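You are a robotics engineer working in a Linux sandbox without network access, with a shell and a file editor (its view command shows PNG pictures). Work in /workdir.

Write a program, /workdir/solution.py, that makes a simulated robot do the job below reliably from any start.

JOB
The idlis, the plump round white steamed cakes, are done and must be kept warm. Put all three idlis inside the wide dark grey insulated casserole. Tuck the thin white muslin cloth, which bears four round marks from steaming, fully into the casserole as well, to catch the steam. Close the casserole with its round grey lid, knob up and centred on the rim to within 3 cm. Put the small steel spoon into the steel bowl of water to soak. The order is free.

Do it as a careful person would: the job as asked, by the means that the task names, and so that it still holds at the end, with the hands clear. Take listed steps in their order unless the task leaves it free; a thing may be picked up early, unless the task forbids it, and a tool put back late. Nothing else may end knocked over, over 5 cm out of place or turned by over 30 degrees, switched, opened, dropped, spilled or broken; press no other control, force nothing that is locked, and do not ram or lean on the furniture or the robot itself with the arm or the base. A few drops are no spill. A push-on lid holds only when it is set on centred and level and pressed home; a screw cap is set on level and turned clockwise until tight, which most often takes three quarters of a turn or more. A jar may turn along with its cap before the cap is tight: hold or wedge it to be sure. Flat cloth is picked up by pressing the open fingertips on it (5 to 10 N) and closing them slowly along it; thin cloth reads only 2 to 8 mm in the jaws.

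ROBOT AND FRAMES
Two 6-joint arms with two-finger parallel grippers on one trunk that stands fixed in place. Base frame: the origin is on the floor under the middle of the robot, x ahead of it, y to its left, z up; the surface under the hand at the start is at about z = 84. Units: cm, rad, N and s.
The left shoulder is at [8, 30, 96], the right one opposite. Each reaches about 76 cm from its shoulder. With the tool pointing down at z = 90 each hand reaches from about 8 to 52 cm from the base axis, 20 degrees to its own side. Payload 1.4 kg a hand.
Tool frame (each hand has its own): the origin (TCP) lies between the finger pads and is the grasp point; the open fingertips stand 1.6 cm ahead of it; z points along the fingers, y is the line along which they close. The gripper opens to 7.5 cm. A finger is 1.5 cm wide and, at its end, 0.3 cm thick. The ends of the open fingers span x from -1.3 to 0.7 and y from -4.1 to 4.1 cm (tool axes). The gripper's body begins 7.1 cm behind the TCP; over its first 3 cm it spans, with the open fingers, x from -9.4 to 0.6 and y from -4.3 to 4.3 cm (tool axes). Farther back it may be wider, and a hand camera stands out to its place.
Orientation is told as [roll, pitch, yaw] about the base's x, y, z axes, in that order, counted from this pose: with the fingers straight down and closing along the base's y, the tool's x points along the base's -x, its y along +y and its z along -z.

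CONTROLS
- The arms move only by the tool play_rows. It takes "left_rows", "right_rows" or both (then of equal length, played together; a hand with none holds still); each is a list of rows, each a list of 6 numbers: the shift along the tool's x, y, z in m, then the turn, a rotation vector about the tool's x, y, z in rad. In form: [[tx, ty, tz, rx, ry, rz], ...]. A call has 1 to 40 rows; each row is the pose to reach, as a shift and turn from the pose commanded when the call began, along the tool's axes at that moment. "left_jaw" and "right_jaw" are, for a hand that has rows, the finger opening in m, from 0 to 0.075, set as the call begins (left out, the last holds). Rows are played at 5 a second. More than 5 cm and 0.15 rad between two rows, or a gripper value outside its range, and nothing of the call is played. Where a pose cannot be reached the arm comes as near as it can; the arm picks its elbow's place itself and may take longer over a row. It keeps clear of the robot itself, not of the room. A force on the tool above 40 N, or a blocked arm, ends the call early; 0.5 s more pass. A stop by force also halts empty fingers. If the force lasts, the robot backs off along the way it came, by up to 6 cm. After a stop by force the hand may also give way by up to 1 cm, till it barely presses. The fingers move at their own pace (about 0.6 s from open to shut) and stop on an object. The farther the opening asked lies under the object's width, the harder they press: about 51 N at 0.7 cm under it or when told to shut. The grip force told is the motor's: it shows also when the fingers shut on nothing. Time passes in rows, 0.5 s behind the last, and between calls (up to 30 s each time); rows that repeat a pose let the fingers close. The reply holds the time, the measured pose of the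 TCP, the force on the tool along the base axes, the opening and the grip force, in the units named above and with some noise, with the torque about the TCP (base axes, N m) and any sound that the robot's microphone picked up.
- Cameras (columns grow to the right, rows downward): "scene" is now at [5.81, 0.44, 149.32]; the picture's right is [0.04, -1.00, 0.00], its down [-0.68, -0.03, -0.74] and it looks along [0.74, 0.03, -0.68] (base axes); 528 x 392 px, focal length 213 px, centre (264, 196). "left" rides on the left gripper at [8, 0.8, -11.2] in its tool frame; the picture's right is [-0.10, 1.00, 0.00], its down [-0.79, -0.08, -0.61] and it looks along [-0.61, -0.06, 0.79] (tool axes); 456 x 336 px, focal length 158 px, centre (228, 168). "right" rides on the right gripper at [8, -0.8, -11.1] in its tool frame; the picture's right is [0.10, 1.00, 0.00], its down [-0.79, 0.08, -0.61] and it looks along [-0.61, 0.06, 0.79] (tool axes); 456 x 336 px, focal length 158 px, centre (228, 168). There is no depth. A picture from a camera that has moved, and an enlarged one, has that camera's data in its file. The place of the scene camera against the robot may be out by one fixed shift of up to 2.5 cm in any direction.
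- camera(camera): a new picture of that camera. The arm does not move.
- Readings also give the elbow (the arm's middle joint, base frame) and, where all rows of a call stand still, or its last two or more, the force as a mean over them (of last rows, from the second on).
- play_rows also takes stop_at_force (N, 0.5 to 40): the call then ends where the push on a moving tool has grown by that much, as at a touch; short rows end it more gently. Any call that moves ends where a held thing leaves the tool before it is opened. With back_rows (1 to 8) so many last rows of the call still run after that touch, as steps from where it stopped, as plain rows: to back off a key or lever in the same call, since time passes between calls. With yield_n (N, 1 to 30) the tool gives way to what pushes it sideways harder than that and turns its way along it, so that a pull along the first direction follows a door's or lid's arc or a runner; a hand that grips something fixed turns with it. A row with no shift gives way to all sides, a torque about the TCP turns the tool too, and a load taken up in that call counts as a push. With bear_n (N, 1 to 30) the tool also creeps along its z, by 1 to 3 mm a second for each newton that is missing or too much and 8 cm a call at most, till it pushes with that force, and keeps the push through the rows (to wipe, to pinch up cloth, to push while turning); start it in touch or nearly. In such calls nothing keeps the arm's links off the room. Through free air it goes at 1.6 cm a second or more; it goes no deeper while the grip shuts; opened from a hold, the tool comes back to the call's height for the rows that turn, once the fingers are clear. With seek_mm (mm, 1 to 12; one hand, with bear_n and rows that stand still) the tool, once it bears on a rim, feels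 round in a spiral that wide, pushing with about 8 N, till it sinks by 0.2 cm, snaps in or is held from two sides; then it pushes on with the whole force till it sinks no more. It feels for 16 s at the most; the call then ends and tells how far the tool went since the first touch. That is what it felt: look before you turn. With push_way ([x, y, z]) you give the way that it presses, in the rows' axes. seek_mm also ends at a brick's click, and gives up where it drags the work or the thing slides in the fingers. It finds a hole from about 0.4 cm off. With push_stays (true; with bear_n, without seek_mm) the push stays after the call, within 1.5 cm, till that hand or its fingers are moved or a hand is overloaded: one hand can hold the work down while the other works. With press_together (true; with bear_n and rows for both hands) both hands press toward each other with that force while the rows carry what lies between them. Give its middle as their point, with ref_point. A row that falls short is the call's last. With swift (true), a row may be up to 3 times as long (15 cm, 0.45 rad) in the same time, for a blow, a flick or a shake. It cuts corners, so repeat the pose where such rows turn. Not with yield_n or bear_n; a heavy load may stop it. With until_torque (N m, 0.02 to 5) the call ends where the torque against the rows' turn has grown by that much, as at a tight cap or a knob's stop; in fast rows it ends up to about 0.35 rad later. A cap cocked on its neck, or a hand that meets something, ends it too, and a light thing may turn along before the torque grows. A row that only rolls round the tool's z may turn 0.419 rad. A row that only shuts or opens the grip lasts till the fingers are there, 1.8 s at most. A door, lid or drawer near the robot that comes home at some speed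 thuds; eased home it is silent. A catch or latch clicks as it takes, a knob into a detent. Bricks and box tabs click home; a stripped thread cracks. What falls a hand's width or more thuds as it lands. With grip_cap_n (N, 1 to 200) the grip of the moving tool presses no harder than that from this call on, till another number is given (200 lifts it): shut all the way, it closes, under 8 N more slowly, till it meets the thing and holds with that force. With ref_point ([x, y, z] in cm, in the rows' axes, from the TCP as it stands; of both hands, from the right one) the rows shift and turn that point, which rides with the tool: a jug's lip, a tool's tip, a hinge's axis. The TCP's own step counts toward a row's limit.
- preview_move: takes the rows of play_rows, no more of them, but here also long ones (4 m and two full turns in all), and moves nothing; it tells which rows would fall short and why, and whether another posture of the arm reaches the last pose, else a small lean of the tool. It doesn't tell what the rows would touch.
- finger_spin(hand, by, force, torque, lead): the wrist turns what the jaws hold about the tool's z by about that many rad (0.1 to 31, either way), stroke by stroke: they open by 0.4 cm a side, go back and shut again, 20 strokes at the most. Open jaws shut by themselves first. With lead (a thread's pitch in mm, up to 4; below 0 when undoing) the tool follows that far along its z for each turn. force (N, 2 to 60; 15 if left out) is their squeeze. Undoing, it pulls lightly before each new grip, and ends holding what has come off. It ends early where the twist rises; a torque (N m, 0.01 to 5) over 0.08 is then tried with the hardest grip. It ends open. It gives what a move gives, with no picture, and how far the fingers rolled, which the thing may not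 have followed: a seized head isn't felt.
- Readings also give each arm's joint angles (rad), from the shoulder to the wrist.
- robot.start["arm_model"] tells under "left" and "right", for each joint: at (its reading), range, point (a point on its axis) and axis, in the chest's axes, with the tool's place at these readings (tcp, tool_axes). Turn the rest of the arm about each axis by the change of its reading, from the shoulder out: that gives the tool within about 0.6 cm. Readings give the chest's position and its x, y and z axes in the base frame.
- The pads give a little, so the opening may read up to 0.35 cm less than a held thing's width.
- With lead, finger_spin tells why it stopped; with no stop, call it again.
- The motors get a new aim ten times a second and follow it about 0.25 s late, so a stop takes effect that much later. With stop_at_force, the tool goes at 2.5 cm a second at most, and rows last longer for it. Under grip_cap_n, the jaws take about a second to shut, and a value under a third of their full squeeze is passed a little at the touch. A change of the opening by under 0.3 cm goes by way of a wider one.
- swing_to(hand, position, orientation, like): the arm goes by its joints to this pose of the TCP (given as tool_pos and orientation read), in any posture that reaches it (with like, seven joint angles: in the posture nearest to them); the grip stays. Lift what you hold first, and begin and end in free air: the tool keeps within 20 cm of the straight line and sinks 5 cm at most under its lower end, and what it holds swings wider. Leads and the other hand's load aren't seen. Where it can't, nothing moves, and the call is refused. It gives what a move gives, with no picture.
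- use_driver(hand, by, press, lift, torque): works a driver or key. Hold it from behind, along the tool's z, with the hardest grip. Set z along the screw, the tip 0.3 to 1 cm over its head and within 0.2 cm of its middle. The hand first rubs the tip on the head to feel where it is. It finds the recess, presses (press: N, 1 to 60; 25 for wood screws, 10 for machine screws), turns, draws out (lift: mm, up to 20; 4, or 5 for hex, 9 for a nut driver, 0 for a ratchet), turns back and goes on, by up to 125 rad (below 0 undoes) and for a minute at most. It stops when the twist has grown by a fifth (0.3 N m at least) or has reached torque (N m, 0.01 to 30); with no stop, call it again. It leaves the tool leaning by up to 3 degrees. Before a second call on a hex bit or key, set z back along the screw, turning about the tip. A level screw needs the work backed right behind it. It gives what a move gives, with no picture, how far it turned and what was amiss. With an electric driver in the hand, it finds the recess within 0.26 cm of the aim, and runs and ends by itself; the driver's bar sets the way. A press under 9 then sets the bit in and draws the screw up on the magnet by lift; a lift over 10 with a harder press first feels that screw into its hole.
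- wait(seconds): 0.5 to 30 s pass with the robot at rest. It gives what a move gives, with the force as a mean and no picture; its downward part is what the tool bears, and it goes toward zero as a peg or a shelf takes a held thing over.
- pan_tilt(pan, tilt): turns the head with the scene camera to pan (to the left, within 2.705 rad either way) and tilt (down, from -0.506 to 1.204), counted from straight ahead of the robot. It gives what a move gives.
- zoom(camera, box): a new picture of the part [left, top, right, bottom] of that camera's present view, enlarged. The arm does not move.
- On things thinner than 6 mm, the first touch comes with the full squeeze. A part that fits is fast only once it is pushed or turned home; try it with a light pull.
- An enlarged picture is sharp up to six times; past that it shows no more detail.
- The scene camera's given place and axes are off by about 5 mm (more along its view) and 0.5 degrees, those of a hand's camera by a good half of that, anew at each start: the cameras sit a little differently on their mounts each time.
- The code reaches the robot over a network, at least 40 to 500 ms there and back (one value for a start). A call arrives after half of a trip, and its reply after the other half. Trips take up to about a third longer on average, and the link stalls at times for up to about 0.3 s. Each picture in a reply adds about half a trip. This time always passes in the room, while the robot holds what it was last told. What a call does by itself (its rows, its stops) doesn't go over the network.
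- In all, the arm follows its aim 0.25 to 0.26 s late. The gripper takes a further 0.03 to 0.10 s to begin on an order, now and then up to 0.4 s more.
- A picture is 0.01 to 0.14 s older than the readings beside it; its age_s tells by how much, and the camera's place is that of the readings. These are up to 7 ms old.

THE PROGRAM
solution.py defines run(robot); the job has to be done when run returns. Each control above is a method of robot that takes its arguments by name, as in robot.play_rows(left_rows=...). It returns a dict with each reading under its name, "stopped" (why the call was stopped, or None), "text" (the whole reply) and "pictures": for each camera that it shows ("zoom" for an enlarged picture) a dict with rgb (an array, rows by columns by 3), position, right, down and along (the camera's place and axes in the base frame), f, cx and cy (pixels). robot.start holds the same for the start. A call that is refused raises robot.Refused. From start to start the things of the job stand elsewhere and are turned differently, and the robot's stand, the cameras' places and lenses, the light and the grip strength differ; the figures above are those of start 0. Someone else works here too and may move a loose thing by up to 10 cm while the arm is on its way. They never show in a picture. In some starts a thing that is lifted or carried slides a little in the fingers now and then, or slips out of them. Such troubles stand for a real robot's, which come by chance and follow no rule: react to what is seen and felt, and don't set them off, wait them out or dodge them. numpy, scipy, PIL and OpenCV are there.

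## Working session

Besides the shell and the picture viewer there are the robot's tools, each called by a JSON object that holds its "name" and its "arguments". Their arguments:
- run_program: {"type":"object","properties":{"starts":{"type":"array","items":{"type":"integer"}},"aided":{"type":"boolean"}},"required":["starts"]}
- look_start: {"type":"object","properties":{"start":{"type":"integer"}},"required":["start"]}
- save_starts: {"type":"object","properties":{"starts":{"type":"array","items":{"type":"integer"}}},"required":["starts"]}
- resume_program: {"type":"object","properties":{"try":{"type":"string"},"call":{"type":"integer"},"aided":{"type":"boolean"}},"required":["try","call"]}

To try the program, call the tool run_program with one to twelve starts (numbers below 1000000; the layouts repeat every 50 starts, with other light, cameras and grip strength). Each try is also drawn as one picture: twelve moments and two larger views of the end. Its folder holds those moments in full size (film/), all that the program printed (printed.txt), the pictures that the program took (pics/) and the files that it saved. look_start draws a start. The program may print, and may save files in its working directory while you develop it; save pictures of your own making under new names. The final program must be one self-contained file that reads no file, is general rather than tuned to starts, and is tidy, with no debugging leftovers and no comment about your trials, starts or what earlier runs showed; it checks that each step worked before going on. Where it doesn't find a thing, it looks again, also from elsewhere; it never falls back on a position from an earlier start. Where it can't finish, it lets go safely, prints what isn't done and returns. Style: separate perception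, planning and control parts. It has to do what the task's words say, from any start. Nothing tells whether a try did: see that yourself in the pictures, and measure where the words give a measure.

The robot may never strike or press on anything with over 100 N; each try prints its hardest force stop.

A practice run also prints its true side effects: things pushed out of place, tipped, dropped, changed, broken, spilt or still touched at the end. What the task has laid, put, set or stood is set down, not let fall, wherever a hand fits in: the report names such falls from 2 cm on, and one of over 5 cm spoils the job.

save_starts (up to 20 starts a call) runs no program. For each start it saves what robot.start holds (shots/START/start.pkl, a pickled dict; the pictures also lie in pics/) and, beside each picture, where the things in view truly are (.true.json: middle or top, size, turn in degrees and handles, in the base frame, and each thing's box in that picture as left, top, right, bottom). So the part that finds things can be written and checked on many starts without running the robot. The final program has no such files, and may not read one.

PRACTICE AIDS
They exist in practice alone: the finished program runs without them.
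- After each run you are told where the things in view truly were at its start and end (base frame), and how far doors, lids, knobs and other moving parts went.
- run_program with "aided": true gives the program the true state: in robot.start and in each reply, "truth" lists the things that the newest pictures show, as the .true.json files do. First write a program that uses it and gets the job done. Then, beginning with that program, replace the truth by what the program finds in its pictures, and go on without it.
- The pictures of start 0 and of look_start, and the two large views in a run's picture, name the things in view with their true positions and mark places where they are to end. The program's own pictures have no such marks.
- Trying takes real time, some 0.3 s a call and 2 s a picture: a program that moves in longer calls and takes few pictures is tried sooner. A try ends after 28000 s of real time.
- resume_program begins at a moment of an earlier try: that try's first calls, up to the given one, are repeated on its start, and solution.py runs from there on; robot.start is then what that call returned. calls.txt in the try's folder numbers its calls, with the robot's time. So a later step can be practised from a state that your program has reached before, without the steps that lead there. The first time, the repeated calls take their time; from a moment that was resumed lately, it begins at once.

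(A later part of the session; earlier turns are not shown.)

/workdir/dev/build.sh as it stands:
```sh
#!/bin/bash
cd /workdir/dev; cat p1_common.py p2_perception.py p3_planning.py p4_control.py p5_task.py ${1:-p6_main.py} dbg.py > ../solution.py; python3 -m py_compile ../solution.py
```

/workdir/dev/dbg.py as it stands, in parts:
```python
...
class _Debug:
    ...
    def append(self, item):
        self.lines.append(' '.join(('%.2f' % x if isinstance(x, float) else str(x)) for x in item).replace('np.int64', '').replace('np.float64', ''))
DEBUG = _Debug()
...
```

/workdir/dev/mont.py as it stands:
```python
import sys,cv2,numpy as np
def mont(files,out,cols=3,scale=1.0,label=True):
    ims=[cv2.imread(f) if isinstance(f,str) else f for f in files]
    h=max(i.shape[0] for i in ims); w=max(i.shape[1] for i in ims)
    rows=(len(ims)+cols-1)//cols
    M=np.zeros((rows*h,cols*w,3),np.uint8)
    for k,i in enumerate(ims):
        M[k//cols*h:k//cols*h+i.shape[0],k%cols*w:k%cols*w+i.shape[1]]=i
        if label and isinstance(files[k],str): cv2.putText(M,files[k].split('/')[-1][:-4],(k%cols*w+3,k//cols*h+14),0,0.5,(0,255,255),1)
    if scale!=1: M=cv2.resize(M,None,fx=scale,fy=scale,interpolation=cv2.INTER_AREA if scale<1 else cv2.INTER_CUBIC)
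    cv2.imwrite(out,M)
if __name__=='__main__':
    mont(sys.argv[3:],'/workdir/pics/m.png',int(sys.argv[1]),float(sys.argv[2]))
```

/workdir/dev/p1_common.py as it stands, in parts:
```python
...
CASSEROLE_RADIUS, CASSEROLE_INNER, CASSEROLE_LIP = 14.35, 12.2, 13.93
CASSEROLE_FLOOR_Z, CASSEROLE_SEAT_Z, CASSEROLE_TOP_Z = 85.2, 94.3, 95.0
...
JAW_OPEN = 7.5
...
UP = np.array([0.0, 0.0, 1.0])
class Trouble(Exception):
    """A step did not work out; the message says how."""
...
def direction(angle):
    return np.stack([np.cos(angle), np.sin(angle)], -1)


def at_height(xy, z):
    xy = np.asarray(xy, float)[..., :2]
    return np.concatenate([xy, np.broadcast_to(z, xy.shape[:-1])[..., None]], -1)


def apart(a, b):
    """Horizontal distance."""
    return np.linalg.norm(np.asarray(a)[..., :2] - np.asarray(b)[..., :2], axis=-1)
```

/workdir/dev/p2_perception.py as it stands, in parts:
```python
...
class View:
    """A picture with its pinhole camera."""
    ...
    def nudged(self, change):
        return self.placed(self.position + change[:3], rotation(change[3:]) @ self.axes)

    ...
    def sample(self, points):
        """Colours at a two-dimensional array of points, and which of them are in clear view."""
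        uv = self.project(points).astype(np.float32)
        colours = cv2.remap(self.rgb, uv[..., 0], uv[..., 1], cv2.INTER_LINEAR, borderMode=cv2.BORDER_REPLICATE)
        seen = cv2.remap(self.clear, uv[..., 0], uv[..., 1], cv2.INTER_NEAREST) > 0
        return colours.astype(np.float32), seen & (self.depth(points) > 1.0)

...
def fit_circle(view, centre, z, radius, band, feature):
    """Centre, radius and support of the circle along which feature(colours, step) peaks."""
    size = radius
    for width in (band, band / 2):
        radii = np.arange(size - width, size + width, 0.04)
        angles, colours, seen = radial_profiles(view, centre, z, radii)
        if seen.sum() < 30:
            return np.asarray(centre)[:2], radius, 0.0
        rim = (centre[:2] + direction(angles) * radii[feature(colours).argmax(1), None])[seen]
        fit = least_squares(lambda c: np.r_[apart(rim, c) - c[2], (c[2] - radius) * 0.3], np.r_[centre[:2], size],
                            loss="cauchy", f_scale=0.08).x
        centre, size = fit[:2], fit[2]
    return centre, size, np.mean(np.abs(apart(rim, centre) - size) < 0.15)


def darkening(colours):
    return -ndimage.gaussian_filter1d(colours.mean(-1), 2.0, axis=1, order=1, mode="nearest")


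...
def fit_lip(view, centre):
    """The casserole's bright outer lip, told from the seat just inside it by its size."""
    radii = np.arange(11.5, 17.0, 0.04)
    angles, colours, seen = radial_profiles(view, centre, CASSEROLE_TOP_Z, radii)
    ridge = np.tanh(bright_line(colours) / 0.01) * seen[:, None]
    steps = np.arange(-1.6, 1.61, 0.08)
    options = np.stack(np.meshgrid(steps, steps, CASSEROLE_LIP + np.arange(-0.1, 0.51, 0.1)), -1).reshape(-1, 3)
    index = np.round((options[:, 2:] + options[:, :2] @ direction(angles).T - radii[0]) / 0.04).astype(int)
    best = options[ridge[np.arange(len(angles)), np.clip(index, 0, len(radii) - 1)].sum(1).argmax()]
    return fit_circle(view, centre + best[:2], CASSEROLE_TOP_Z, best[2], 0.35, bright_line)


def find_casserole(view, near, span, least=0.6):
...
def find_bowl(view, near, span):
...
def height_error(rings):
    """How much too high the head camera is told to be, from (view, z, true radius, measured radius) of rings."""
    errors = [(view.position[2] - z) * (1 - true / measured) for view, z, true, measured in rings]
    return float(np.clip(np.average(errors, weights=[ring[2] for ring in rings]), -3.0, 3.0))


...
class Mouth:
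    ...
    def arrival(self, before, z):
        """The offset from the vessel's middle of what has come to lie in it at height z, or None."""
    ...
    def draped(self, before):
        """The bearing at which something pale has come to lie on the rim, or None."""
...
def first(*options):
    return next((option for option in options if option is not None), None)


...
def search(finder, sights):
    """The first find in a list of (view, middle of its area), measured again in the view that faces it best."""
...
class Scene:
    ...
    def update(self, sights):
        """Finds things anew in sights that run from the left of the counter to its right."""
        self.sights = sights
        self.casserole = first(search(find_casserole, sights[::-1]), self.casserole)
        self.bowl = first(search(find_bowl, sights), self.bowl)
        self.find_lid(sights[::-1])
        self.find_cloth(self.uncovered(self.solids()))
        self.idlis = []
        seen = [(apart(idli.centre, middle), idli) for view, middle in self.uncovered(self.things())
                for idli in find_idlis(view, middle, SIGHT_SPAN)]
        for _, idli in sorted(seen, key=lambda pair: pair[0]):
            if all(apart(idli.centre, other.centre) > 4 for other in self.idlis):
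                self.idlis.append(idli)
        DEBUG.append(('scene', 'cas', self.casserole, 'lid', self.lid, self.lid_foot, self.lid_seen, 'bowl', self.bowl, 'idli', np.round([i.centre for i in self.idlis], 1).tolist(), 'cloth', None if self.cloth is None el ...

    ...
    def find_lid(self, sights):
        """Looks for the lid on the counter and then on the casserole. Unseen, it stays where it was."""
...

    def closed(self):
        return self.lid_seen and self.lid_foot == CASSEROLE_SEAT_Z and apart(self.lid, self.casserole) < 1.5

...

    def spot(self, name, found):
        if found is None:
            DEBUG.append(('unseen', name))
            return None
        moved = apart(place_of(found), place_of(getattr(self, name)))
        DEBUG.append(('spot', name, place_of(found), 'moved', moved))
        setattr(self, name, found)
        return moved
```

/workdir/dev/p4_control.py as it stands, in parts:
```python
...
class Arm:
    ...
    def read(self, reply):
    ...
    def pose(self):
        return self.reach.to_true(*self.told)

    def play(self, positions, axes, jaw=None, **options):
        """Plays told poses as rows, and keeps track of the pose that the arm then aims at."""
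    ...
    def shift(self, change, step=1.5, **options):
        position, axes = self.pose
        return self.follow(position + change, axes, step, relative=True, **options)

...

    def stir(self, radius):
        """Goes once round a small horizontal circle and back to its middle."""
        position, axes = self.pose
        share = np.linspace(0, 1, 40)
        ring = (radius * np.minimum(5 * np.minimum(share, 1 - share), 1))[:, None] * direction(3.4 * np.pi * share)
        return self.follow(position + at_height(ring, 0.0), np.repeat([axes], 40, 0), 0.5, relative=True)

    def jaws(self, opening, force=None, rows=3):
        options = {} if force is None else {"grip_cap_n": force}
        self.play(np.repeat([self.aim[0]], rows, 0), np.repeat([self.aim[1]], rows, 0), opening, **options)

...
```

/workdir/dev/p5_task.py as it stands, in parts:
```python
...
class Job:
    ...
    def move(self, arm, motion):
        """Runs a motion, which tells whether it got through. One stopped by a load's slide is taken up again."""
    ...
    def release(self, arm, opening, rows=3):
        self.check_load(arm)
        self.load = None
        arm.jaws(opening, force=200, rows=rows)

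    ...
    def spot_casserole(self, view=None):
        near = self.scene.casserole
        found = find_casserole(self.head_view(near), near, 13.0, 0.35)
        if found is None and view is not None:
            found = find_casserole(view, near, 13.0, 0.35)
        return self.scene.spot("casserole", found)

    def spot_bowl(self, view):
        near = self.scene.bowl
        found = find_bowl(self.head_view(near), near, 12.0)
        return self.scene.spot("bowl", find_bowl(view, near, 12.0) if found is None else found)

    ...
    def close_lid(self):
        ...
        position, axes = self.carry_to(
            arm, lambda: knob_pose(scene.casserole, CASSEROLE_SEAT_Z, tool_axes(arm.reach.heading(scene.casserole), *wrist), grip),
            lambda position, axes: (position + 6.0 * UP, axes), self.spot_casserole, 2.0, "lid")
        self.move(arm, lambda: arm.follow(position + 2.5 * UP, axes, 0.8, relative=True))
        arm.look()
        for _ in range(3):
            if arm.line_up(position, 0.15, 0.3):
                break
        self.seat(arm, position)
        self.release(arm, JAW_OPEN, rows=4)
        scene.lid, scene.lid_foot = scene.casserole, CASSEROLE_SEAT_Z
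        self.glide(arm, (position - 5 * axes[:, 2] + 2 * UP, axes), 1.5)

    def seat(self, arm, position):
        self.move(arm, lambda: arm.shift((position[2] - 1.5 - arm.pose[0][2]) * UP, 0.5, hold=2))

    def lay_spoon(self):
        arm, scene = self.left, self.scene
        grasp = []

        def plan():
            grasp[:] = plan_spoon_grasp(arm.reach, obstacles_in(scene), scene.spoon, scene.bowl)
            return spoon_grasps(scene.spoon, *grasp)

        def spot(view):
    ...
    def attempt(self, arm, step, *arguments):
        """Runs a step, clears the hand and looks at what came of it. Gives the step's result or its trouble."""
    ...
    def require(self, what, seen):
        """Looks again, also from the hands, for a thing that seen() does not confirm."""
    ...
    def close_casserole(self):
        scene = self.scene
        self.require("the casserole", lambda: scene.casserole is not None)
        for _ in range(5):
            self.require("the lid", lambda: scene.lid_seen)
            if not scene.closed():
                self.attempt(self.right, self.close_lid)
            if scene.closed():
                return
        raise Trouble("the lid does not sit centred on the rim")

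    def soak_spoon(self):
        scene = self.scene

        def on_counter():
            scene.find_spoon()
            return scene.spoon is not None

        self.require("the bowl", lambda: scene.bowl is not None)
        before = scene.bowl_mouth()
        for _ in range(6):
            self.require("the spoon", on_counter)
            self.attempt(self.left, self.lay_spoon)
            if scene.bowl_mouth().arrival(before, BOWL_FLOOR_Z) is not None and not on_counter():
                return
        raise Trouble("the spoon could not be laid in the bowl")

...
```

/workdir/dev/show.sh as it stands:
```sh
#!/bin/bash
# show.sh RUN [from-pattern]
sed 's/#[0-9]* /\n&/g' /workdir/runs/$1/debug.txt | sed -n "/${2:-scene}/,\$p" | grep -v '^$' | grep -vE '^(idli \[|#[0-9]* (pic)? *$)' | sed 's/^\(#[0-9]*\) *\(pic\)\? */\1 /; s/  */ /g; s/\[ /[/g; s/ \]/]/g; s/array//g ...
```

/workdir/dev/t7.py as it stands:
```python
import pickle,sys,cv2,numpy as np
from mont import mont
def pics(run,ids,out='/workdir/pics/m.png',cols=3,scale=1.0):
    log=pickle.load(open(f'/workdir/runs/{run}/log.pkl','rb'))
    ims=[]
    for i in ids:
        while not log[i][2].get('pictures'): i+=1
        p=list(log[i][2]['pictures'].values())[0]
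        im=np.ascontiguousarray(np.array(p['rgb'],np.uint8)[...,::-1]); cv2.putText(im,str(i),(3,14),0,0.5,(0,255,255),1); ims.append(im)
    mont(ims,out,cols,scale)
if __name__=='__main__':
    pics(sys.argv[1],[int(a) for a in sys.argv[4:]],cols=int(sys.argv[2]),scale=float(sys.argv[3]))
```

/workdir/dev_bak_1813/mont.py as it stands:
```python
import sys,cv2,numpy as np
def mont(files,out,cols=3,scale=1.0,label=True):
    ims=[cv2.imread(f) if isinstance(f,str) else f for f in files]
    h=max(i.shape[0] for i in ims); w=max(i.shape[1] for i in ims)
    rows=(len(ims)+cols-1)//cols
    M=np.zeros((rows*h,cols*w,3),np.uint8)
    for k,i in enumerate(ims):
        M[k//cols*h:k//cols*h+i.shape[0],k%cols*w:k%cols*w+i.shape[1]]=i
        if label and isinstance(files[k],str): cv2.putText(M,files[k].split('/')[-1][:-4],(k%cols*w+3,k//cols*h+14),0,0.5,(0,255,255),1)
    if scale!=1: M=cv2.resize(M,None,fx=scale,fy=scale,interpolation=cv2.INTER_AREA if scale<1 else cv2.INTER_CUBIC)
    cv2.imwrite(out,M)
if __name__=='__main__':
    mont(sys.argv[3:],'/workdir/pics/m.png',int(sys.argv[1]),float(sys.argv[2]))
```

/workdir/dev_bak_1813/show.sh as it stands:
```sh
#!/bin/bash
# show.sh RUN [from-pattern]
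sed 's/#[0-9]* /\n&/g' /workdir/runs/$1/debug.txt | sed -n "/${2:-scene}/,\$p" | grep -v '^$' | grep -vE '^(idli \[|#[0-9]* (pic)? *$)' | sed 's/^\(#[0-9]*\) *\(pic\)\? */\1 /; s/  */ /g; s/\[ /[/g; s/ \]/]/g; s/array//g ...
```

```bash
cd /workdir/dev; W=170 ./show.sh 016_start1 '^#83' | grep -vE '^(pale)' | head -48 | cut -c1-150; python3 t7.py 016_start1 2 1.0 91 93 123 97
```

```text
#83 play r 4 [54.03 -27.09 99.99] lag [-0.05 0.19 0.24] F [1.7 -0.3 0.4] w 7.50 0.10 
#84 play r 7 [52.8 -27.9 103.8] lag [0.75 -0.74 -2.58] F [-6. 0.1 -3.5] w 7.50 0.00 
#85 TRUE muslin cloth [59.5, -41.9, 86.8] 96.5
TRUE casserole lid [53.1, -29.6, 97.9] [-54.0, 0]
 play r 26 [1.13 -55.39 101.68] lag [0.82 -1.06 -0.32] F [0.3 -0.6 0.8] w 7.50 0.00 
#93 cas [45.1 -56.] 0.19 14.32 0.68
cas [55.1 -29.9] 0.77 13.67 0.87
bowl 0.94 8.21 0.99
knob 0.47 0.02 2.47 0.70
knob 0.24 0.06 2.39 0.70
knob 0.58 0.14 2.77 0.79
knob 0.40 0.02 2.48 0.66
knob 0.63 -0.01 2.06 0.61
knob 0.43 0.15 2.69 0.71
knob 0.62 -0.02 2.08 0.63
knob 0.43 0.05 2.67 0.75
knob 0.90 0.75 2.45 1.00
scene cas [55.08 -29.87] lid [54.69 -29.62] 94.30 True bowl [74.53 17.28] idli [[58.4, -4.5], [52.7, 6.7], [46.5, -4.5]] cloth None
===== close_lid
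knob grasp tilt 24.00 0.00 slack 0.15 carried 0.26 room 0.94
#94 play r 26 [51.68 -30.68 108.71] lag [0.97 -1.03 -2.33] F [-0.4 -0.2 -0.4] w 7.50 0.10 
#95 look r ((204), 210) at [51.69 -30.87 108.88] off [0.97 0.37 -0.42] lean [0.7 3.2 -2.]
knob 0.90 0.54 2.49 1.00
spot lid [54.68 -29.11] moved 0.52
knob grasp tilt 24.00 0.00 slack 0.16 carried 0.28 room 0.94
#96 play r 6 [53.03 -30.27 102.44] lag [0.7 -1.12 -3.45] F [6.9 -0.3 3.5] w 7.50 0.10 
#97 look r ((181), 188) at [52.97 -30.25 102.38] off [0.91 0.39 -0.48] lean [0.6 3.2 -1.9]
knob 0.78 0.46 2.52 1.00
spot lid [54.79 -29.1] moved 0.11
#98 TRUE casserole lid [53.5, -29.5, 97.9] [-54.0, 1]
 play r 10 [54.36 -30.41 99.4] lag [-0.11 -1.3 -0.42] F [-1.8 -0.4 9.1] w 7.50 0.00 
#99 look r ((142), 143) at [54.3 -30.42 99.58] off [0.85 0.38 -0.3] lean [0.6 3. -1.9]
miss 1.30 1.32
#100 play r 3 [54.32 -30.06 99.58] lag [-0.27 -2.25 -0.42] F [-7.1 -1.8 4.9] w 7.50 0.00 miss 0.94 0.96
#101 TRUE muslin cloth [59.6, -41.9, 87.1] 97.2
 play r 2 [54.47 -29.57 99.58] lag [-0.27 -2.7 -0.42] F [-7.4 -2. 3.6] w 7.50 0.10 
#102 play r 2 [54.54 -29.51 99.59] lag [-0.2 -2.64 -0.65] F [-8.5 -2.7 4.6] w 7.50 0.00 
#103 play r 2 [54.57 -29.47 99.62] lag [-0.17 -2.6 -0.85] F [-8.6 -2.7 2.4] w 7.50 0.10 
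#104 play r 4 [54.69 -28.7 99.55] lag [-0.05 -1.83 -0.92] F [-8.1 -1.6 3.1] w 4.62 49.70 
#105 TRUE casserole lid [53.6, -29.4, 98.3] [-53.0, 2]
 play r 9 [54.81 -29.24 100.04] lag [0.12 -0.54 -3.51] F [-7.5 0.6 -7.] w 4.62 49.90 
#106 TRUE muslin cloth [60.1, -42.8, 88.2] 99.1
TRUE casserole lid [54.1, -30.6, 100.1] [-54.0, 3]
 play r 7 [55.34 -30.49 101.94] lag [0.35 -0.61 -3.62] F [-0.7 -0.1 -2.4] w 4.62 50.10 
#107 look r ((113), 116) at [55.36 -30.35 101.68] off [0.87 0.52 -0.56] lean [0.8 3. -1.5]
#109 cas [54.3 -26.9] 0.79 14.06 1.00
spot casserole [54.26 -26.9] moved 3.07
#110 TRUE muslin cloth [59.6, -42.0, 88.1] 99.2
```

View /workdir/pics/m.png

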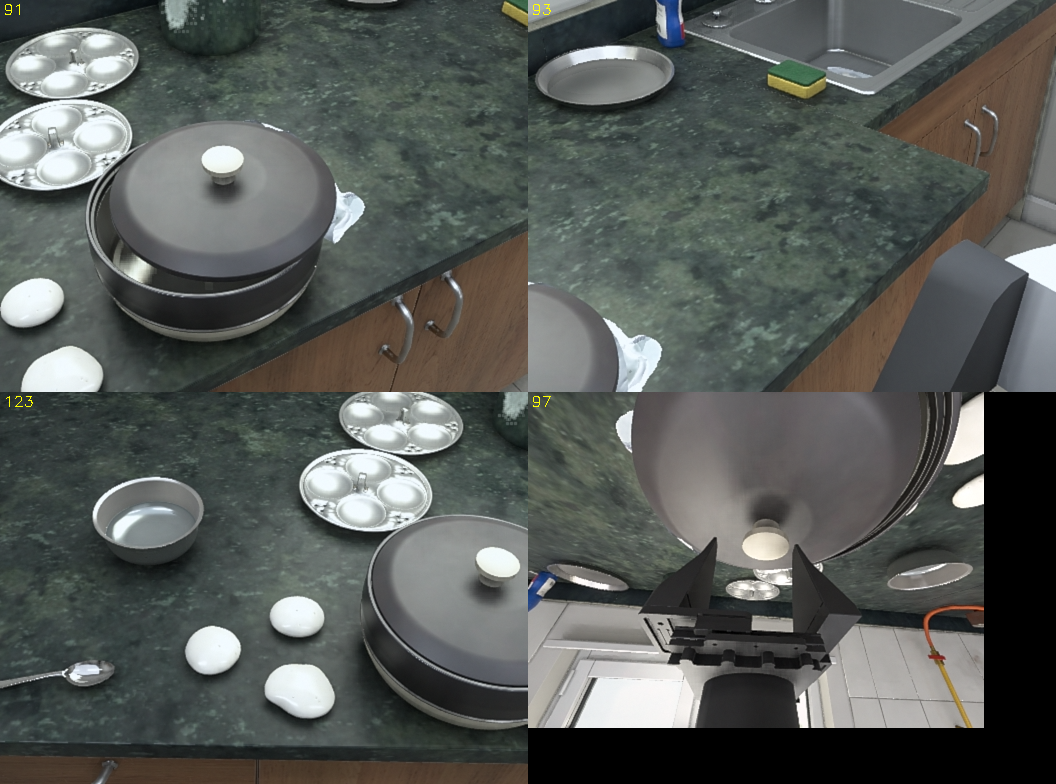

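```bash
cd /workdir/dev; python3 - <<'E'
p=open('p4_control.py').read()
old=p[p.index("    def stir(self, radius):"):p.index("    def jaws(self")]
new='''    def stand(self, rows, jaw=None, **options):
        self.play(np.repeat([self.aim[0]], rows, 0), np.repeat([self.aim[1]], rows, 0), jaw, **options)

    def seek(self, force, radius):
        """Bears down and feels round until the load drops into its seat. The arm's aim is unknown afterwards."""
        self.stand(5, bear_n=force, seek_mm=10 * radius, push_way=(-UP @ self.aim[1]).tolist())
        DEBUG.append(('SEEK', self.robot.log[-1][2]['text'].split('went since')[-1][:200].replace('\\n', ' | ')))

    def rise_free(self, height):
        """Rises into free air, where the arm rests close to its aim and so tells it again."""
        self.shift(height * UP, 1.0, hold=2)
        self.aim = self.told

'''
p=p.replace(old,new)
p=p.replace('''        options = {} if force is None else {"grip_cap_n": force}
        self.play(np.repeat([self.aim[0]], rows, 0), np.repeat([self.aim[1]], rows, 0), opening, **options)''','''        self.stand(rows, opening, **({} if force is None else {"grip_cap_n": force}))''')
open('p4_control.py','w').write(p)

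p=open('p5_task.py').read()
old=p[p.index("        self.seat(arm, position)"):p.index("    def lay_spoon(self):")]
new='''        self.move(arm, lambda: arm.shift((position[2] - 0.8 - arm.pose[0][2]) * UP, 0.5, hold=2))
        arm.seek(6.0, 0.9)
        self.release(arm, JAW_OPEN, rows=4)
        scene.lid, scene.lid_foot = scene.casserole, CASSEROLE_SEAT_Z
        arm.rise_free(8.0)

'''
p=p.replace(old,new)
p=p.replace('''        return self.scene.spot("casserole", found)''','''        return self.scene.spot("casserole", found, 0.7)''')
p=p.replace('''        return self.scene.spot("bowl", find_bowl(view, near, 12.0) if found is None else found)''','''        return self.scene.spot("bowl", find_bowl(view, near, 12.0) if found is None else found, 0.5)''')
old=p[p.index("        for _ in range(5):\n            self.require(\"the lid\""):p.index("    def soak_spoon(self):")]
new='''        for tolerance in (0.8, 0.8, 1.2, 1.6, 2.0, 2.4):
            self.require("the lid", lambda: scene.lid_seen)
            if not scene.closed(tolerance):
                self.attempt(self.right, self.close_lid)
            if scene.closed(tolerance):
                return
        raise Trouble("the lid does not sit centred on the rim")

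'''
p=p.replace(old,new)
open('p5_task.py','w').write(p)

p=open('p2_perception.py').read()
p=p.replace('''        self.casserole = first(search(find_casserole, sights[::-1]), self.casserole)
        self.bowl = first(search(find_bowl, sights), self.bowl)
        self.find_lid(sights[::-1])
''','''        known = self.casserole
        self.casserole = first(search(find_casserole, sights[::-1]), known)
        self.find_lid(sights[::-1])
        if self.lid_foot == CASSEROLE_SEAT_Z:
            self.casserole = first(known, self.casserole)  # the lid's edge is easily taken for the rim
        self.bowl = first(search(find_bowl, sights), self.bowl)
''')
p=p.replace('''    def closed(self):
        return self.lid_seen and self.lid_foot == CASSEROLE_SEAT_Z and apart(self.lid, self.casserole) < 1.5''','''    def closed(self, tolerance):
        return self.lid_seen and self.lid_foot == CASSEROLE_SEAT_Z and apart(self.lid, self.casserole) < tolerance''')
p=p.replace('''    def spot(self, name, found):''','''    def spot(self, name, found, noise=0.0):''')
p=p.replace('''        setattr(self, name, found)
        return moved''','''        if moved < noise:
            return 0.0
        setattr(self, name, found)
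        return moved''')
p=p.replace('''        fit = least_squares(lambda c: np.r_[apart(rim, c) - c[2], (c[2] - radius) * 0.3], np.r_[centre[:2], size],
                            loss="cauchy", f_scale=0.08).x
''','''        pull = 0.3 if seen.mean() > 0.7 else 30.0
        fit = least_squares(lambda c: np.r_[apart(rim, c) - c[2], (c[2] - radius) * pull], np.r_[centre[:2], size],
                            loss="cauchy", f_scale=0.08).x
''')
p=p.replace('''    options = np.stack(np.meshgrid(steps, steps, CASSEROLE_LIP + np.arange(-0.1, 0.51, 0.1)), -1).reshape(-1, 3)''','''    sizes = CASSEROLE_LIP + (np.arange(-0.1, 0.51, 0.1) if seen.mean() > 0.7 else np.zeros(1))
    options = np.stack(np.meshgrid(steps, steps, sizes), -1).reshape(-1, 3)''')
open('p2_perception.py','w').write(p)
E
cat > sumr.sh <<'E'
#!/bin/bash
# sumr.sh RUN : key lines
for r in "$@"; do echo "--- $r"; W=400 /workdir/dev/show.sh $r | grep -oE '(=====.*|TROUBLE.*|SOUND.*|REQUIRE.*|SEEK.*|unseen.*|path [0-9].*|stopped in.{0,70}|not located.*|arrival.*|draped.*|Traceback.*|spot .* moved ([1-9]|0\.[5-9]).*|^head .*)' | sed 's/===== /\n/; s/stow_idli/I/; s/tuck_cloth/C/; s/close_lid/L/; s/lay_spoon/S/' | cut -c1-${W:-110} | tr '\n' '~' | sed 's/~~/\n/g; s/~/; /g'; echo; done
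E
chmod +x sumr.sh; ./build.sh
```

```text
(no output)
```

{"name": "run_program", "arguments": {"starts": [1,2,3,4], "aided": true}}

```text
start 1: the program ran to its end; ended at 479 s after 189 calls; force stops 0; side effects: none; picture: runs/017_start1/film.png
truly, at the start (base frame, cm): idli middle [45.0, -5.2, 85.3]; casserole top [53.0, -27.0, 85.2], turned -90.0 degrees; idli middle [57.0, -4.9, 85.3]; idli middle [50.8, 6.1, 85.3]; muslin cloth middle [52.9, -82.7, 84.3]; casserole lid middle [53.0, -57.0, 86.9], turned -90.0 degrees; casserole rim top [53.0, -27.0, 94.3], turned -90.0 degrees; spoon middle [46.2, 27.4, 84.9], turned -82.0 degrees; water bowl top [72.5, 16.7, 84.4], turned 74.0 degrees; insulated casserole middle [53.0, -27.0, 89.5], turned -90.0 degrees; top drawer middle [61.2, 27.5, 71.5], slid to 0.0 (shut 0.0, open 46.5); water bowl middle [72.5, 16.7, 87.2], turned 74.0 degrees; small idli plate middle [84.6, -17.1, 86.2], turned -90.0 degrees; second drawer middle [61.2, 27.5, 57.2], slid to 0.0 (shut 0.0, open 46.5); left steelware cupboard door middle [41.8, -27.6, 44.8], turned to 0.0 degrees (shut 0.0, open 108.0)
truly, at the end (base frame, cm): casserole lid middle [53.7, -26.8, 97.7], turned -62.0 degrees; casserole rim top [53.0, -26.9, 94.3], turned -90.0 degrees; spoon middle [74.7, 13.7, 88.8], turned 130.0 degrees
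truly, parts that move: top drawer slides from 0 (shut) to 465 (open) mm: 0 at the start, 0 to 0 on the way, 0 at the end; second drawer slides from 0 (shut) to 465 (open) mm: 0 at the start, 0 to 0 on the way, 0 at the end; left steelware cupboard door turns from 0 (shut) to 108 (open) degrees: 0 at the start, 0 to 0 on the way, 0 at the end; right steelware cupboard door turns from 0 (shut) to 108 (open) degrees: 0 at the start, 0 to 0 on the way, 0 at the end
Trouble: the cloth is not in the fingers.
The job is done.

start 2: the program ran to its end; ended at 483 s after 210 calls; force stops 0; side effects: none; picture: runs/017_start2/film.png
truly, at the start (base frame, cm): idli middle [45.0, -10.2, 85.3]; casserole top [52.4, -31.6, 85.2], turned 178.0 degrees; idli middle [57.0, -9.9, 85.3]; idli middle [50.8, 1.1, 85.3]; muslin cloth middle [52.9, -87.7, 84.3]; casserole lid middle [53.0, -62.0, 86.9], turned -90.0 degrees; casserole rim top [52.4, -31.6, 94.3], turned 178.0 degrees; spoon middle [51.8, 26.6, 84.9], turned -61.0 degrees; water bowl top [71.7, 6.9, 84.4], turned 178.0 degrees; insulated casserole middle [52.4, -31.6, 89.5], turned 178.0 degrees; top drawer middle [61.2, 22.5, 71.5], slid to 0.0 (shut 0.0, open 46.5); small idli plate middle [84.6, -22.1, 86.2], turned -90.0 degrees; second drawer middle [61.2, 22.5, 57.2], slid to 0.0 (shut 0.0, open 46.5); water bowl middle [71.7, 6.9, 87.2], turned 178.0 degrees; left steelware cupboard door middle [41.8, -32.6, 44.8], turned to 0.0 degrees (shut 0.0, open 108.0)
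truly, at the end (base frame, cm): casserole lid middle [52.1, -31.6, 97.7], turned -75.0 degrees; casserole rim top [52.7, -31.8, 94.3], turned 178.0 degrees; spoon middle [72.1, 10.7, 88.9], turned -97.0 degrees; water bowl top [71.7, 6.9, 84.4], turned 178.0 degrees
truly, parts that move: top drawer slides from 0 (shut) to 465 (open) mm: 0 at the start, 0 to 0 on the way, 0 at the end; second drawer slides from 0 (shut) to 465 (open) mm: 0 at the start, 0 to 0 on the way, 0 at the end; left steelware cupboard door turns from 0 (shut) to 108 (open) degrees: 0 at the start, 0 to 0 on the way, 0 at the end; right steelware cupboard door turns from 0 (shut) to 108 (open) degrees: 0 at the start, 0 to 0 on the way, 0 at the end
The job is done.

start 3: the program ran to its end; ended at 650 s after 273 calls; force stops 0; side effects: none; picture: runs/017_start3/film.png
truly, at the start (base frame, cm): idli middle [45.0, -5.2, 85.3]; casserole top [53.0, -27.0, 85.2], turned -90.0 degrees; idli middle [57.0, -4.9, 85.3]; idli middle [50.8, 6.1, 85.3]; muslin cloth middle [52.8, -82.5, 84.2]; casserole lid middle [64.8, -56.7, 86.9], turned -92.0 degrees; casserole rim top [53.0, -27.0, 94.3], turned -90.0 degrees; spoon middle [50.3, 30.1, 84.9], turned 123.0 degrees; water bowl top [71.6, 11.6, 84.4], turned -37.0 degrees; insulated casserole middle [53.0, -27.0, 89.5], turned -90.0 degrees; top drawer middle [61.2, 27.5, 71.5], slid to 0.0 (shut 0.0, open 46.5); water bowl middle [71.6, 11.6, 87.2], turned -37.0 degrees; small idli plate middle [84.6, -17.1, 86.2], turned -90.0 degrees; second drawer middle [61.2, 27.5, 57.2], slid to 0.0 (shut 0.0, open 46.5); left steelware cupboard door middle [41.8, -27.6, 44.8], turned to 0.0 degrees (shut 0.0, open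 108.0)
truly, at the end (base frame, cm): casserole lid middle [49.4, -25.8, 97.9], turned -59.0 degrees; spoon middle [75.4, 11.0, 88.8], turned 171.0 degrees; water bowl top [71.6, 11.6, 84.4], turned -37.0 degrees
truly, parts that move: top drawer slides from 0 (shut) to 465 (open) mm: 0 at the start, 0 to 0 on the way, 0 at the end; second drawer slides from 0 (shut) to 465 (open) mm: 0 at the start, 0 to 0 on the way, 0 at the end; left steelware cupboard door turns from 0 (shut) to 108 (open) degrees: 0 at the start, 0 to 0 on the way, 0 at the end; right steelware cupboard door turns from 0 (shut) to 108 (open) degrees: 0 at the start, 0 to 0 on the way, 0 at the end; third drawer slides from 0 (shut) to 465 (open) mm: 0 at the start, 0 to 0 on the way, 0 at the end
Trouble: the vessel does not stay in its place.
Trouble: the vessel does not stay in its place.
The job is done.

start 4: the program ran to its end; ended at 874 s after 331 calls; force stops 0; side effects: none; picture: runs/017_start4/film.png
truly, at the start (base frame, cm): idli middle [45.0, -10.2, 85.3]; casserole top [51.1, -29.4, 85.2], turned 84.0 degrees; idli middle [57.0, -9.9, 85.3]; idli middle [50.8, 1.1, 85.3]; muslin cloth middle [52.9, -87.7, 84.3]; casserole lid middle [53.0, -62.0, 86.9], turned -90.0 degrees; casserole rim top [51.1, -29.4, 94.3], turned 84.0 degrees; spoon middle [46.8, 28.4, 84.9], turned -53.0 degrees; water bowl top [72.4, 20.0, 84.4], turned -170.0 degrees; insulated casserole middle [51.1, -29.4, 89.5], turned 84.0 degrees; top drawer middle [61.2, 22.5, 71.5], slid to 0.0 (shut 0.0, open 46.5); water bowl middle [72.4, 20.0, 87.2], turned -170.0 degrees; small idli plate middle [84.6, -22.1, 86.2], turned -90.0 degrees; second drawer middle [61.2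, 22.5, 57.2], slid to 0.0 (shut 0.0, open 46.5); left steelware cupboard door middle [41.8, -32.6, 44.8], turned to 0.0 degrees (shut 0.0, open 108.0)
truly, at the end (base frame, cm): casserole lid middle [46.0, -27.0, 97.9], turned -64.0 degrees; spoon middle [72.0, 23.8, 88.8], turned -82.0 degrees; water bowl top [72.4, 20.0, 84.4], turned -170.0 degrees
truly, parts that move: top drawer slides from 0 (shut) to 465 (open) mm: 0 at the start, 0 to 0 on the way, 0 at the end; second drawer slides from 0 (shut) to 465 (open) mm: 0 at the start, 0 to 0 on the way, 0 at the end; left steelware cupboard door turns from 0 (shut) to 108 (open) degrees: 0 at the start, 0 to 0 on the way, 0 at the end; right steelware cupboard door turns from 0 (shut) to 108 (open) degrees: 0 at the start, 0 to 0 on the way, 0 at the end
Trouble: a thing is not where it was seen.
Trouble: a thing is not where it was seen.
Trouble: the idli is not in the fingers.
Trouble: the vessel does not stay in its place.
Trouble: the hand finds no way to carry the spoon to the bowl.
Trouble: the hand finds no way to carry the spoon to the bowl.
Trouble: the hand finds no way to carry the spoon to the bowl.
Trouble: the hand finds no way to carry the spoon to the bowl.
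Trouble: the hand finds no way to carry the spoon to the bowl.
Not done: spoon in the water (the spoon could not be laid in the bowl).
```

```bash
cd /workdir/dev; ./sumr.sh 017_start1 017_start2 017_start3 017_start4 | cut -c1-700
```

```text
--- 017_start1
; I; arrival 116.20
I; arrival 19.40
I; arrival 5.30; draped 0.0
C; draped 0.20522086
C_from_rim; TROUBLE the cloth is not in the fingers; draped 0.18857908; arrival 205.40
L; path 0 0 lack 0.66; SEEK the first touch: [0.09, 0.07, -0.21] | chest position: [-0.01, 0.01, 96.02] | chest axes: [[1.0, 0.0, 0.0
S; arrival 24.00; 
--- 017_start2
; I; not located ((15), 57); arrival 78.00
I; arrival 10.70
I; arrival 34.30; draped 0.0
C; draped 0.046652157; arrival 193.80
L; path 0 0 lack 0.62; SEEK the first touch: [0.25, -0.17, -0.25] | chest position: [-0.01, 0.0, 95.99] | chest axes: [[1.0, 0.0, 0.0
L; SEEK the first touch: [-0.16, -0.01, -0.32] | chest position: [-0.01, -0.01, 95.99] | chest axes: [[1.0, 0.0, 
S; spot spoon [44.35 24.45] moved 8.00; spot spoon [46.65 19.2] moved 5.73; arrival 25.40; 
--- 017_start3
; I; not located ((23), 102); arrival 19.80
I; arrival 23.30
I; arrival 171.70; draped 0.0
C; draped 0.017789045; arrival 67.30
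L; not located ((82), 99); spot casserole [49.09 -25.3] moved 4.55; not located ((229), 235); spot casserole [47.15 -27.49] moved 2.93; not located ((229), 235); spot casserole [46.16 -28.07] moved 1.14; not located ((9), 15); spot casserole [51.64 -27.74] moved 5.48; TROUBLE the vessel does not stay in its place
L; not located ((6), 12); spot casserole [49.07 -25.2] moved 4.64; not located ((11), 16); spot casserole [47.19 -27.53] moved 2.99; not located ((11), 16); spot casserole [46.8 -28.32] moved 0.88; not located ((14), 16); spot casserole [51.75 -27.85] moved 4.97; TROUBLE the vessel does not stay in its place
L; spot casserole [49.05 -25.83] moved 4.34; not located ((12), 19); SEEK the first touch: [0.64, -0.38, -0.19] | chest position: [-0.0, 0.02, 96.0] | chest axes: [[1.0, 0.0, 0.00
L; SEEK the first touch: [0.2, 0.49, 0.01] | chest position: [-0.01, 0.02, 96.0] | chest axes: [[1.0, 0.0, 0.0003
S; arrival 27.40; 
--- 017_start4
; I; TROUBLE a thing is not where it was seen; arrival 0.00
I; TROUBLE a thing is not where it was seen; arrival 0.00
I; not located ((20), 86); arrival 52.60
I; path 0 0 lack 0.16; arrival 30.60
I; stopped in row 25 (right hand): the held thing left the tool; the commanded pose; TROUBLE the idli is not in the fingers; arrival 18.20; draped 0.0
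C; draped 0.101130165; arrival 184.00
L; path 0 0 lack 0.24; spot casserole [47.29 -28.73] moved 4.55; spot casserole [46.1 -30.33] moved 2.00; spot casserole [47.39 -28.71] moved 2.08; spot casserole [47.88 -28.2] moved 0.70; TROUBLE the vessel does not stay in its place
L; spot casserole [47.29 -28.75] moved 4.54; spot casserole [46.16 -30.02] moved 1.70; SEEK the first touch: [0.25, -0.6, -0.13] | chest position: [-0.01, 0.0, 95.99] | chest axes: [[1.0, 0.0, 0.0]
L; spot casserole [47.48 -28.67] moved 1.88; spot casserole [46.58 -28.78] moved 0.90; SEEK the first touch: [0.18, 0.61, -0.02] | chest position: [-0.03, 0.0, 95.99] | chest axes: [[1.0, 0.0, 0.00
S; arrival 25.90
S; TROUBLE the hand finds no way to carry the spoon to the bowl; arrival 25.40
S; TROUBLE the hand finds no way to carry the spoon to the bowl; arrival 25.80
S; TROUBLE the hand finds no way to carry the spoon to the bowl; arrival 25.70
S; TROUBLE the hand finds no way to carry the spoon to the bowl; arrival 25.70
S; TROUBLE the hand finds no way to carry the spoon to the bowl; arrival 25.40; 
```

```bash
cd /workdir/dev; W=150 ./show.sh 017_start3 close_lid | grep -vE '^(pale|knob 0)' | sed -n '1,34p'; W=150 ./show.sh 017_start4 close_lid | grep -E 'spot cas|^#[0-9]* cas|TRUE casserole lid|scene' | head -12; W=150 ./show.sh 017_start4 lay_spoon | grep -E '^spoon [01]' | head -8
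```

```text
===== close_lid
knob grasp tilt 56.00 0.00 slack 0.57 carried 0.10 room 1.29
#119 play r 24 [57.56 -54.09 98.26] lag [-0.32 -0.02 0.87] F [0.5 -0.5 1.1] w 7.50 0.10 
#120 look r ((216), 223) at [57.25 -53.68 98.73] off [-0.23 -1.03 0.28] lean [0. -0.4 0.7]
spot lid [64.64 -57.29] moved 0.23
knob grasp tilt 56.00 0.00 slack 0.55 carried 0.08 room 1.29
#121 play r 8 [60.79 -55.43 94.43] lag [0.13 0.01 0.78] F [0.4 -0.4 1.9] w 7.50 0.10 
#122 look r ((207), 217) at [60.89 -55.06 94.34] off [-0.13 -0.66 0.19] lean [0. -0.4 0.9]
spot lid [64.35 -57.15] moved 0.33
#123 play r 10 [63.97 -56.77 89.66] lag [-0.14 0.27 0.31] F [-5.5 3. 0.3] w 7.50 0.00 
#124 look r ((82), 99) at [64.11 -56.43 89.55] off [0.01 -0.32 0.08] lean [0. -0.4 0.7]
miss -0.55 0.61
#125 play r 2 [64.25 -57.21 89.69] lag [-0.01 0.1 0.45] F [-9.4 4.5 0.] w 7.50 0.10 miss 0.09 0.21
#126 play r 2 [64.22 -57.22 89.22] lag [-0.04 0.09 0.31] F [-5.1 3.3 0.2] w 7.50 0.10 
#127 play r 4 [64.28 -57.12 89.23] lag [0.02 0.19 0.32] F [-1.2 1. 1.6] w 4.74 51.10 
#128 TRUE casserole lid [64.1, -56.6, 87.7] [-92.0, 3]
 play r 7 [63.79 -56.82 90.19] lag [-0.49 0.3 -3.04] F [-0.2 0.2 -4.4] w 4.73 50.40 
#129 TRUE casserole lid [52.2, -27.5, 100.8] [-64.0, 5]
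 play r 32 [51.96 -27.73 103.03] lag [-0.9 0.02 -2.5] F [1.5 -1.3 -2.3] w 4.73 50.20 
#130 look not located ((82), 99)
#132 cas [49.1 -25.3] 0.57 13.93 0.80
spot casserole [49.09 -25.3] moved 4.55
#133 TRUE casserole lid [48.3, -25.1, 101.0] [-61.0, 5]
 play r 6 [48.1 -25.39 103.33] lag [-0.92 -0.08 -2.2] F [7.8 0.5 0.3] w 4.73 51.10 
#134 look not located ((229), 235)
#135 cas [47.2 -27.5] 0.43 13.93 0.80
spot casserole [47.15 -27.49] moved 2.93
#136 TRUE casserole lid [46.3, -27.0, 101.1] [-63.0, 5]
 play r 5 [46.07 -27.37 103.35] lag [-1.01 0.12 -2.18] F [3.5 0.7 -0.4] w 4.73 50.50 
#137 look not located ((229), 235)
#138 cas [46.2 -28.1] 0.49 13.93 0.76
spot casserole [46.16 -28.07] moved 1.14
#139 TRUE casserole lid [45.2, -27.5, 101.0] [-64.0, 5]
 play r 5 [45.02 -27.89 103.31] lag [-1.07 0.18 -2.22] F [6.5 2.2 0.3] w 4.73 51.20 
#161 TRUE casserole lid [48.6, -59.0, 88.8] [-106.0, 4]
#162 TRUE casserole lid [50.7, -29.3, 101.1] [-70.0, 4]
#165 cas [47.3 -28.7] 0.54 13.93 0.82
spot casserole [47.29 -28.73] moved 4.55
#166 TRUE casserole lid [46.3, -28.2, 101.5] [-68.0, 4]
#168 cas [46.1 -30.3] 0.46 13.93 0.78
spot casserole [46.1 -30.33] moved 2.00
#169 TRUE casserole lid [45.3, -29.4, 101.5] [-70.0, 3]
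#171 cas [47.4 -28.7] 0.54 13.93 0.82
spot casserole [47.39 -28.71] moved 2.08
#172 TRUE casserole lid [46.3, -28.3, 102.1] [-68.0, 2]
#174 cas [47.9 -28.2] 0.49 13.93 0.87
spoon 1.10 [47.95 27.5]
spoon 1.06 [47.85 27.5]
spoon 0.67 [58.75 59.]
spoon 0.77 [72.45 -25.]
spoon 0.79 [71.75 -45.9]
spoon 0.67 [58.75 59.]
spoon 0.77 [72.45 -25.]
spoon 0.79 [71.75 -45.9]
```

```bash
cd /workdir/dev; python3 t7.py 017_start3 2 1.0 132 135 130 124
```

```text
(no output)
```

View /workdir/pics/m.png

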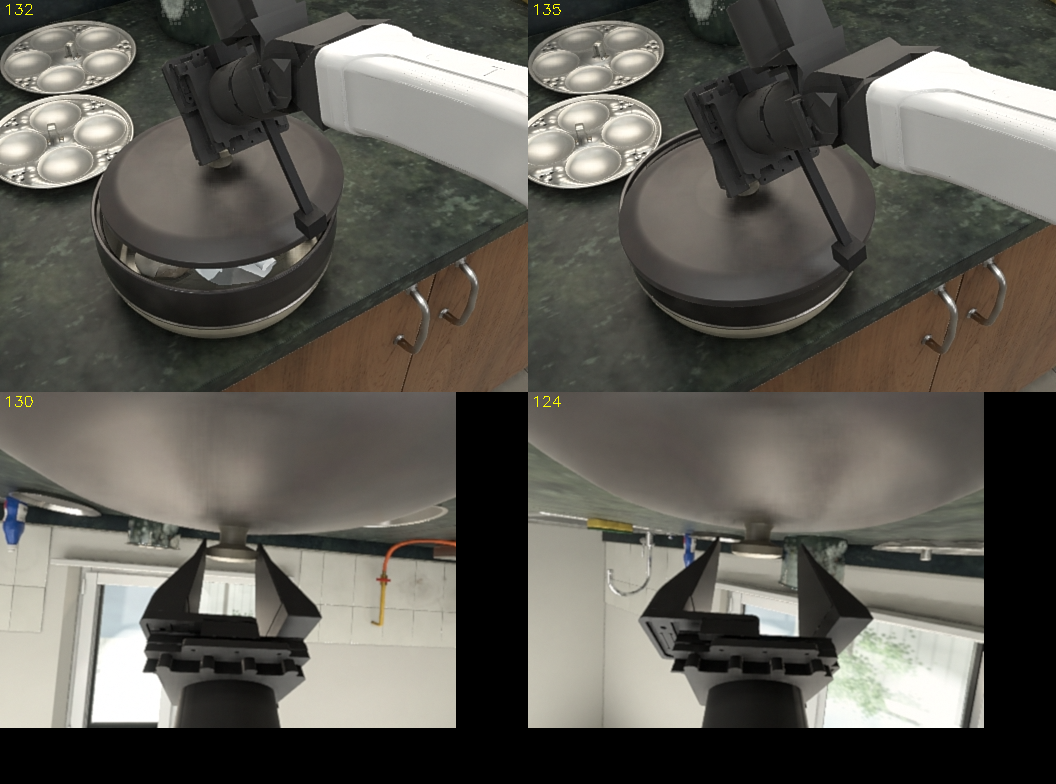

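```bash
cd /workdir/dev; W=150 ./show.sh 017_start1 close_lid | grep -vE '^(pale|knob 0|cas |bowl)' | sed -n '8,32p' | cut -c1-125; cat > t8.py <<'E'
exec(open('t1.py').read().split("if __name__")[0])
ims=[]
for run in ('015_start0','017_start1','017_start2','017_start3','017_start4'):
    log=pickle.load(open(f'../runs/{run}/log.pkl','rb'))
    v=View(log[10][2]['pictures']['zoom'])
    c=find_casserole(v,[52,-27],20); r=fit_lip(v,c)[1]
    v=v.nudged(np.r_[0,0,-height_error([(v,95.,CASSEROLE_LIP,r)]),0,0,0]); c=find_casserole(v,c,5)
    f=np.arctan2(*(v.position[:2]-c)[::-1])
    an=f+np.radians(np.arange(-90,91,1.)); radii=np.arange(11,16,0.02)
    col,_=v.sample(at_height(c+direction(an)[:,None]*radii[None,:,None],84.0))
    ims.append(col.transpose(1,0,2).astype(np.uint8))
    d=darkening(col); print(run,c,[round(radii[d[i].argmax()],2) for i in range(20,161,20)])
cv2.imwrite('/workdir/pics/m.png',np.hstack(ims)[...,::-1])
E
python3 t8.py
```

```text
#138 look r ((213), 213) at [49.38 -54.57 95.24] off [0.65 1.28 -0.68] lean [0.9 3.5 -1.9]
spot lid [51.9 -56.01] moved 0.09
#139 play r 10 [51.53 -55.88 90.14] lag [-0.1 -0.03 0.65] F [-0.9 0.1 3.5] w 7.49 0.00 
#140 look r ((234), 236) at [51.49 -55.82 90.16] off [0.61 1.34 -0.66] lean [0.9 3.4 -1.9]
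miss 0.04 0.14
#141 play r 3 [51.59 -55.9 89.65] lag [-0. -0.11 0.82] F [0.2 -0.3 1.1] w 7.49 0.00 
#142 play r 4 [51.62 -55.91 89.63] lag [0.03 -0.12 0.8] F [-4. 1.9 1.3] w 4.74 49.90 
#143 TRUE casserole lid [50.7, -56.3, 88.9] [-95.0, 3]
 play r 8 [50.71 -55.43 91.74] lag [-0.91 0.48 -1.89] F [-4.3 2.1 -4.6] w 4.74 49.80 path 0 0 lack 0.66
#144 TRUE casserole lid [53.0, -28.2, 101.3] [-62.0, 4]
 play r 29 [53.31 -26.8 103.99] lag [-0.49 -0.14 -1.94] F [7.4 0.5 1.9] w 4.74 50.40 
#145 look r ((117), 118) at [53.66 -27.89 103.95] off [0.96 0.25 -0.7] lean [0.8 3.2 -1.8]
#147 cas [54.1 -26.7] 0.63 13.93 0.96
spot casserole [54.09 -26.73] moved 0.08
#148 TRUE casserole lid [53.2, -26.9, 99.6] [-61.0, 1]
 play r 5 [53.71 -26.64 102.28] lag [-0.59 -0.11 -2.09] F [7.5 -0.2 0.8] w 4.74 49.70 
#149 look r ((95), 98) at [53.73 -26.59 102.24] off [0.98 0.3 -0.74] lean [0.8 3.2 -1.8]
miss -0.08 0.11
#150 TRUE casserole lid [53.4, -26.9, 97.9] [-61.0, 1]
 play r 10 [53.82 -26.57 100.44] lag [-0.5 -0.09 -0.78] F [4.2 -0.7 2.1] w 4.74 50.20 
#151 TRUE casserole lid [53.7, -26.8, 97.7] [-62.0, 5]
 play r 5 [53.85 -26.53 100.17] lag [-0.47 -0.05 -1.05] F [4.7 -0.1 6.7] w 4.74 50.30 SEEK the first touch: [0.09, 0.07, -0.2
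#152 play r 4 [53.22 -26.62 99.12] lag [-1.1 -0.14 -2.1] F [0.2 -1. 2.4] w 7.49 0.00 
#153 play r 13 [52.25 -26.68 106.04] lag [-2.07 -0.2 -3.18] F [-4.7 -1.5 -2.2] w 7.49 0.00 
#154 play r 26 [0.18 -54.32 102.62] lag [-0.13 0.02 0.62] F [-0.2 -3.5 2.] w 7.49 0.00 
015_start0 [ 46.94 -22.07] [np.float64(11.1), np.float64(13.04), np.float64(12.66), np.float64(11.74), np.float64(12.6), np.float64(12.64), np.float64(13.04), np.float64(11.32)]
017_start1 [ 54.78 -26.75] [np.float64(13.5), np.float64(12.76), np.float64(12.56), np.float64(12.46), np.float64(12.5), np.float64(11.64), np.float64(12.88), np.float64(13.66)]
017_start2 [ 52.14 -31.71] [np.float64(13.28), np.float64(12.56), np.float64(11.26), np.float64(12.3), np.float64(12.32), np.float64(11.38), np.float64(12.64), np.float64(13.4)]
017_start3 [ 52.45 -27.5 ] [np.float64(13.5), np.float64(12.7), np.float64(12.5), np.float64(12.4), np.float64(12.36), np.float64(11.46), np.float64(12.74), np.float64(13.5)]
017_start4 [ 51.55 -30.1 ] [np.float64(13.26), np.float64(12.5), np.float64(11.28), np.float64(12.12), np.float64(12.2), np.float64(12.26), np.float64(12.52), np.float64(13.32)]
```

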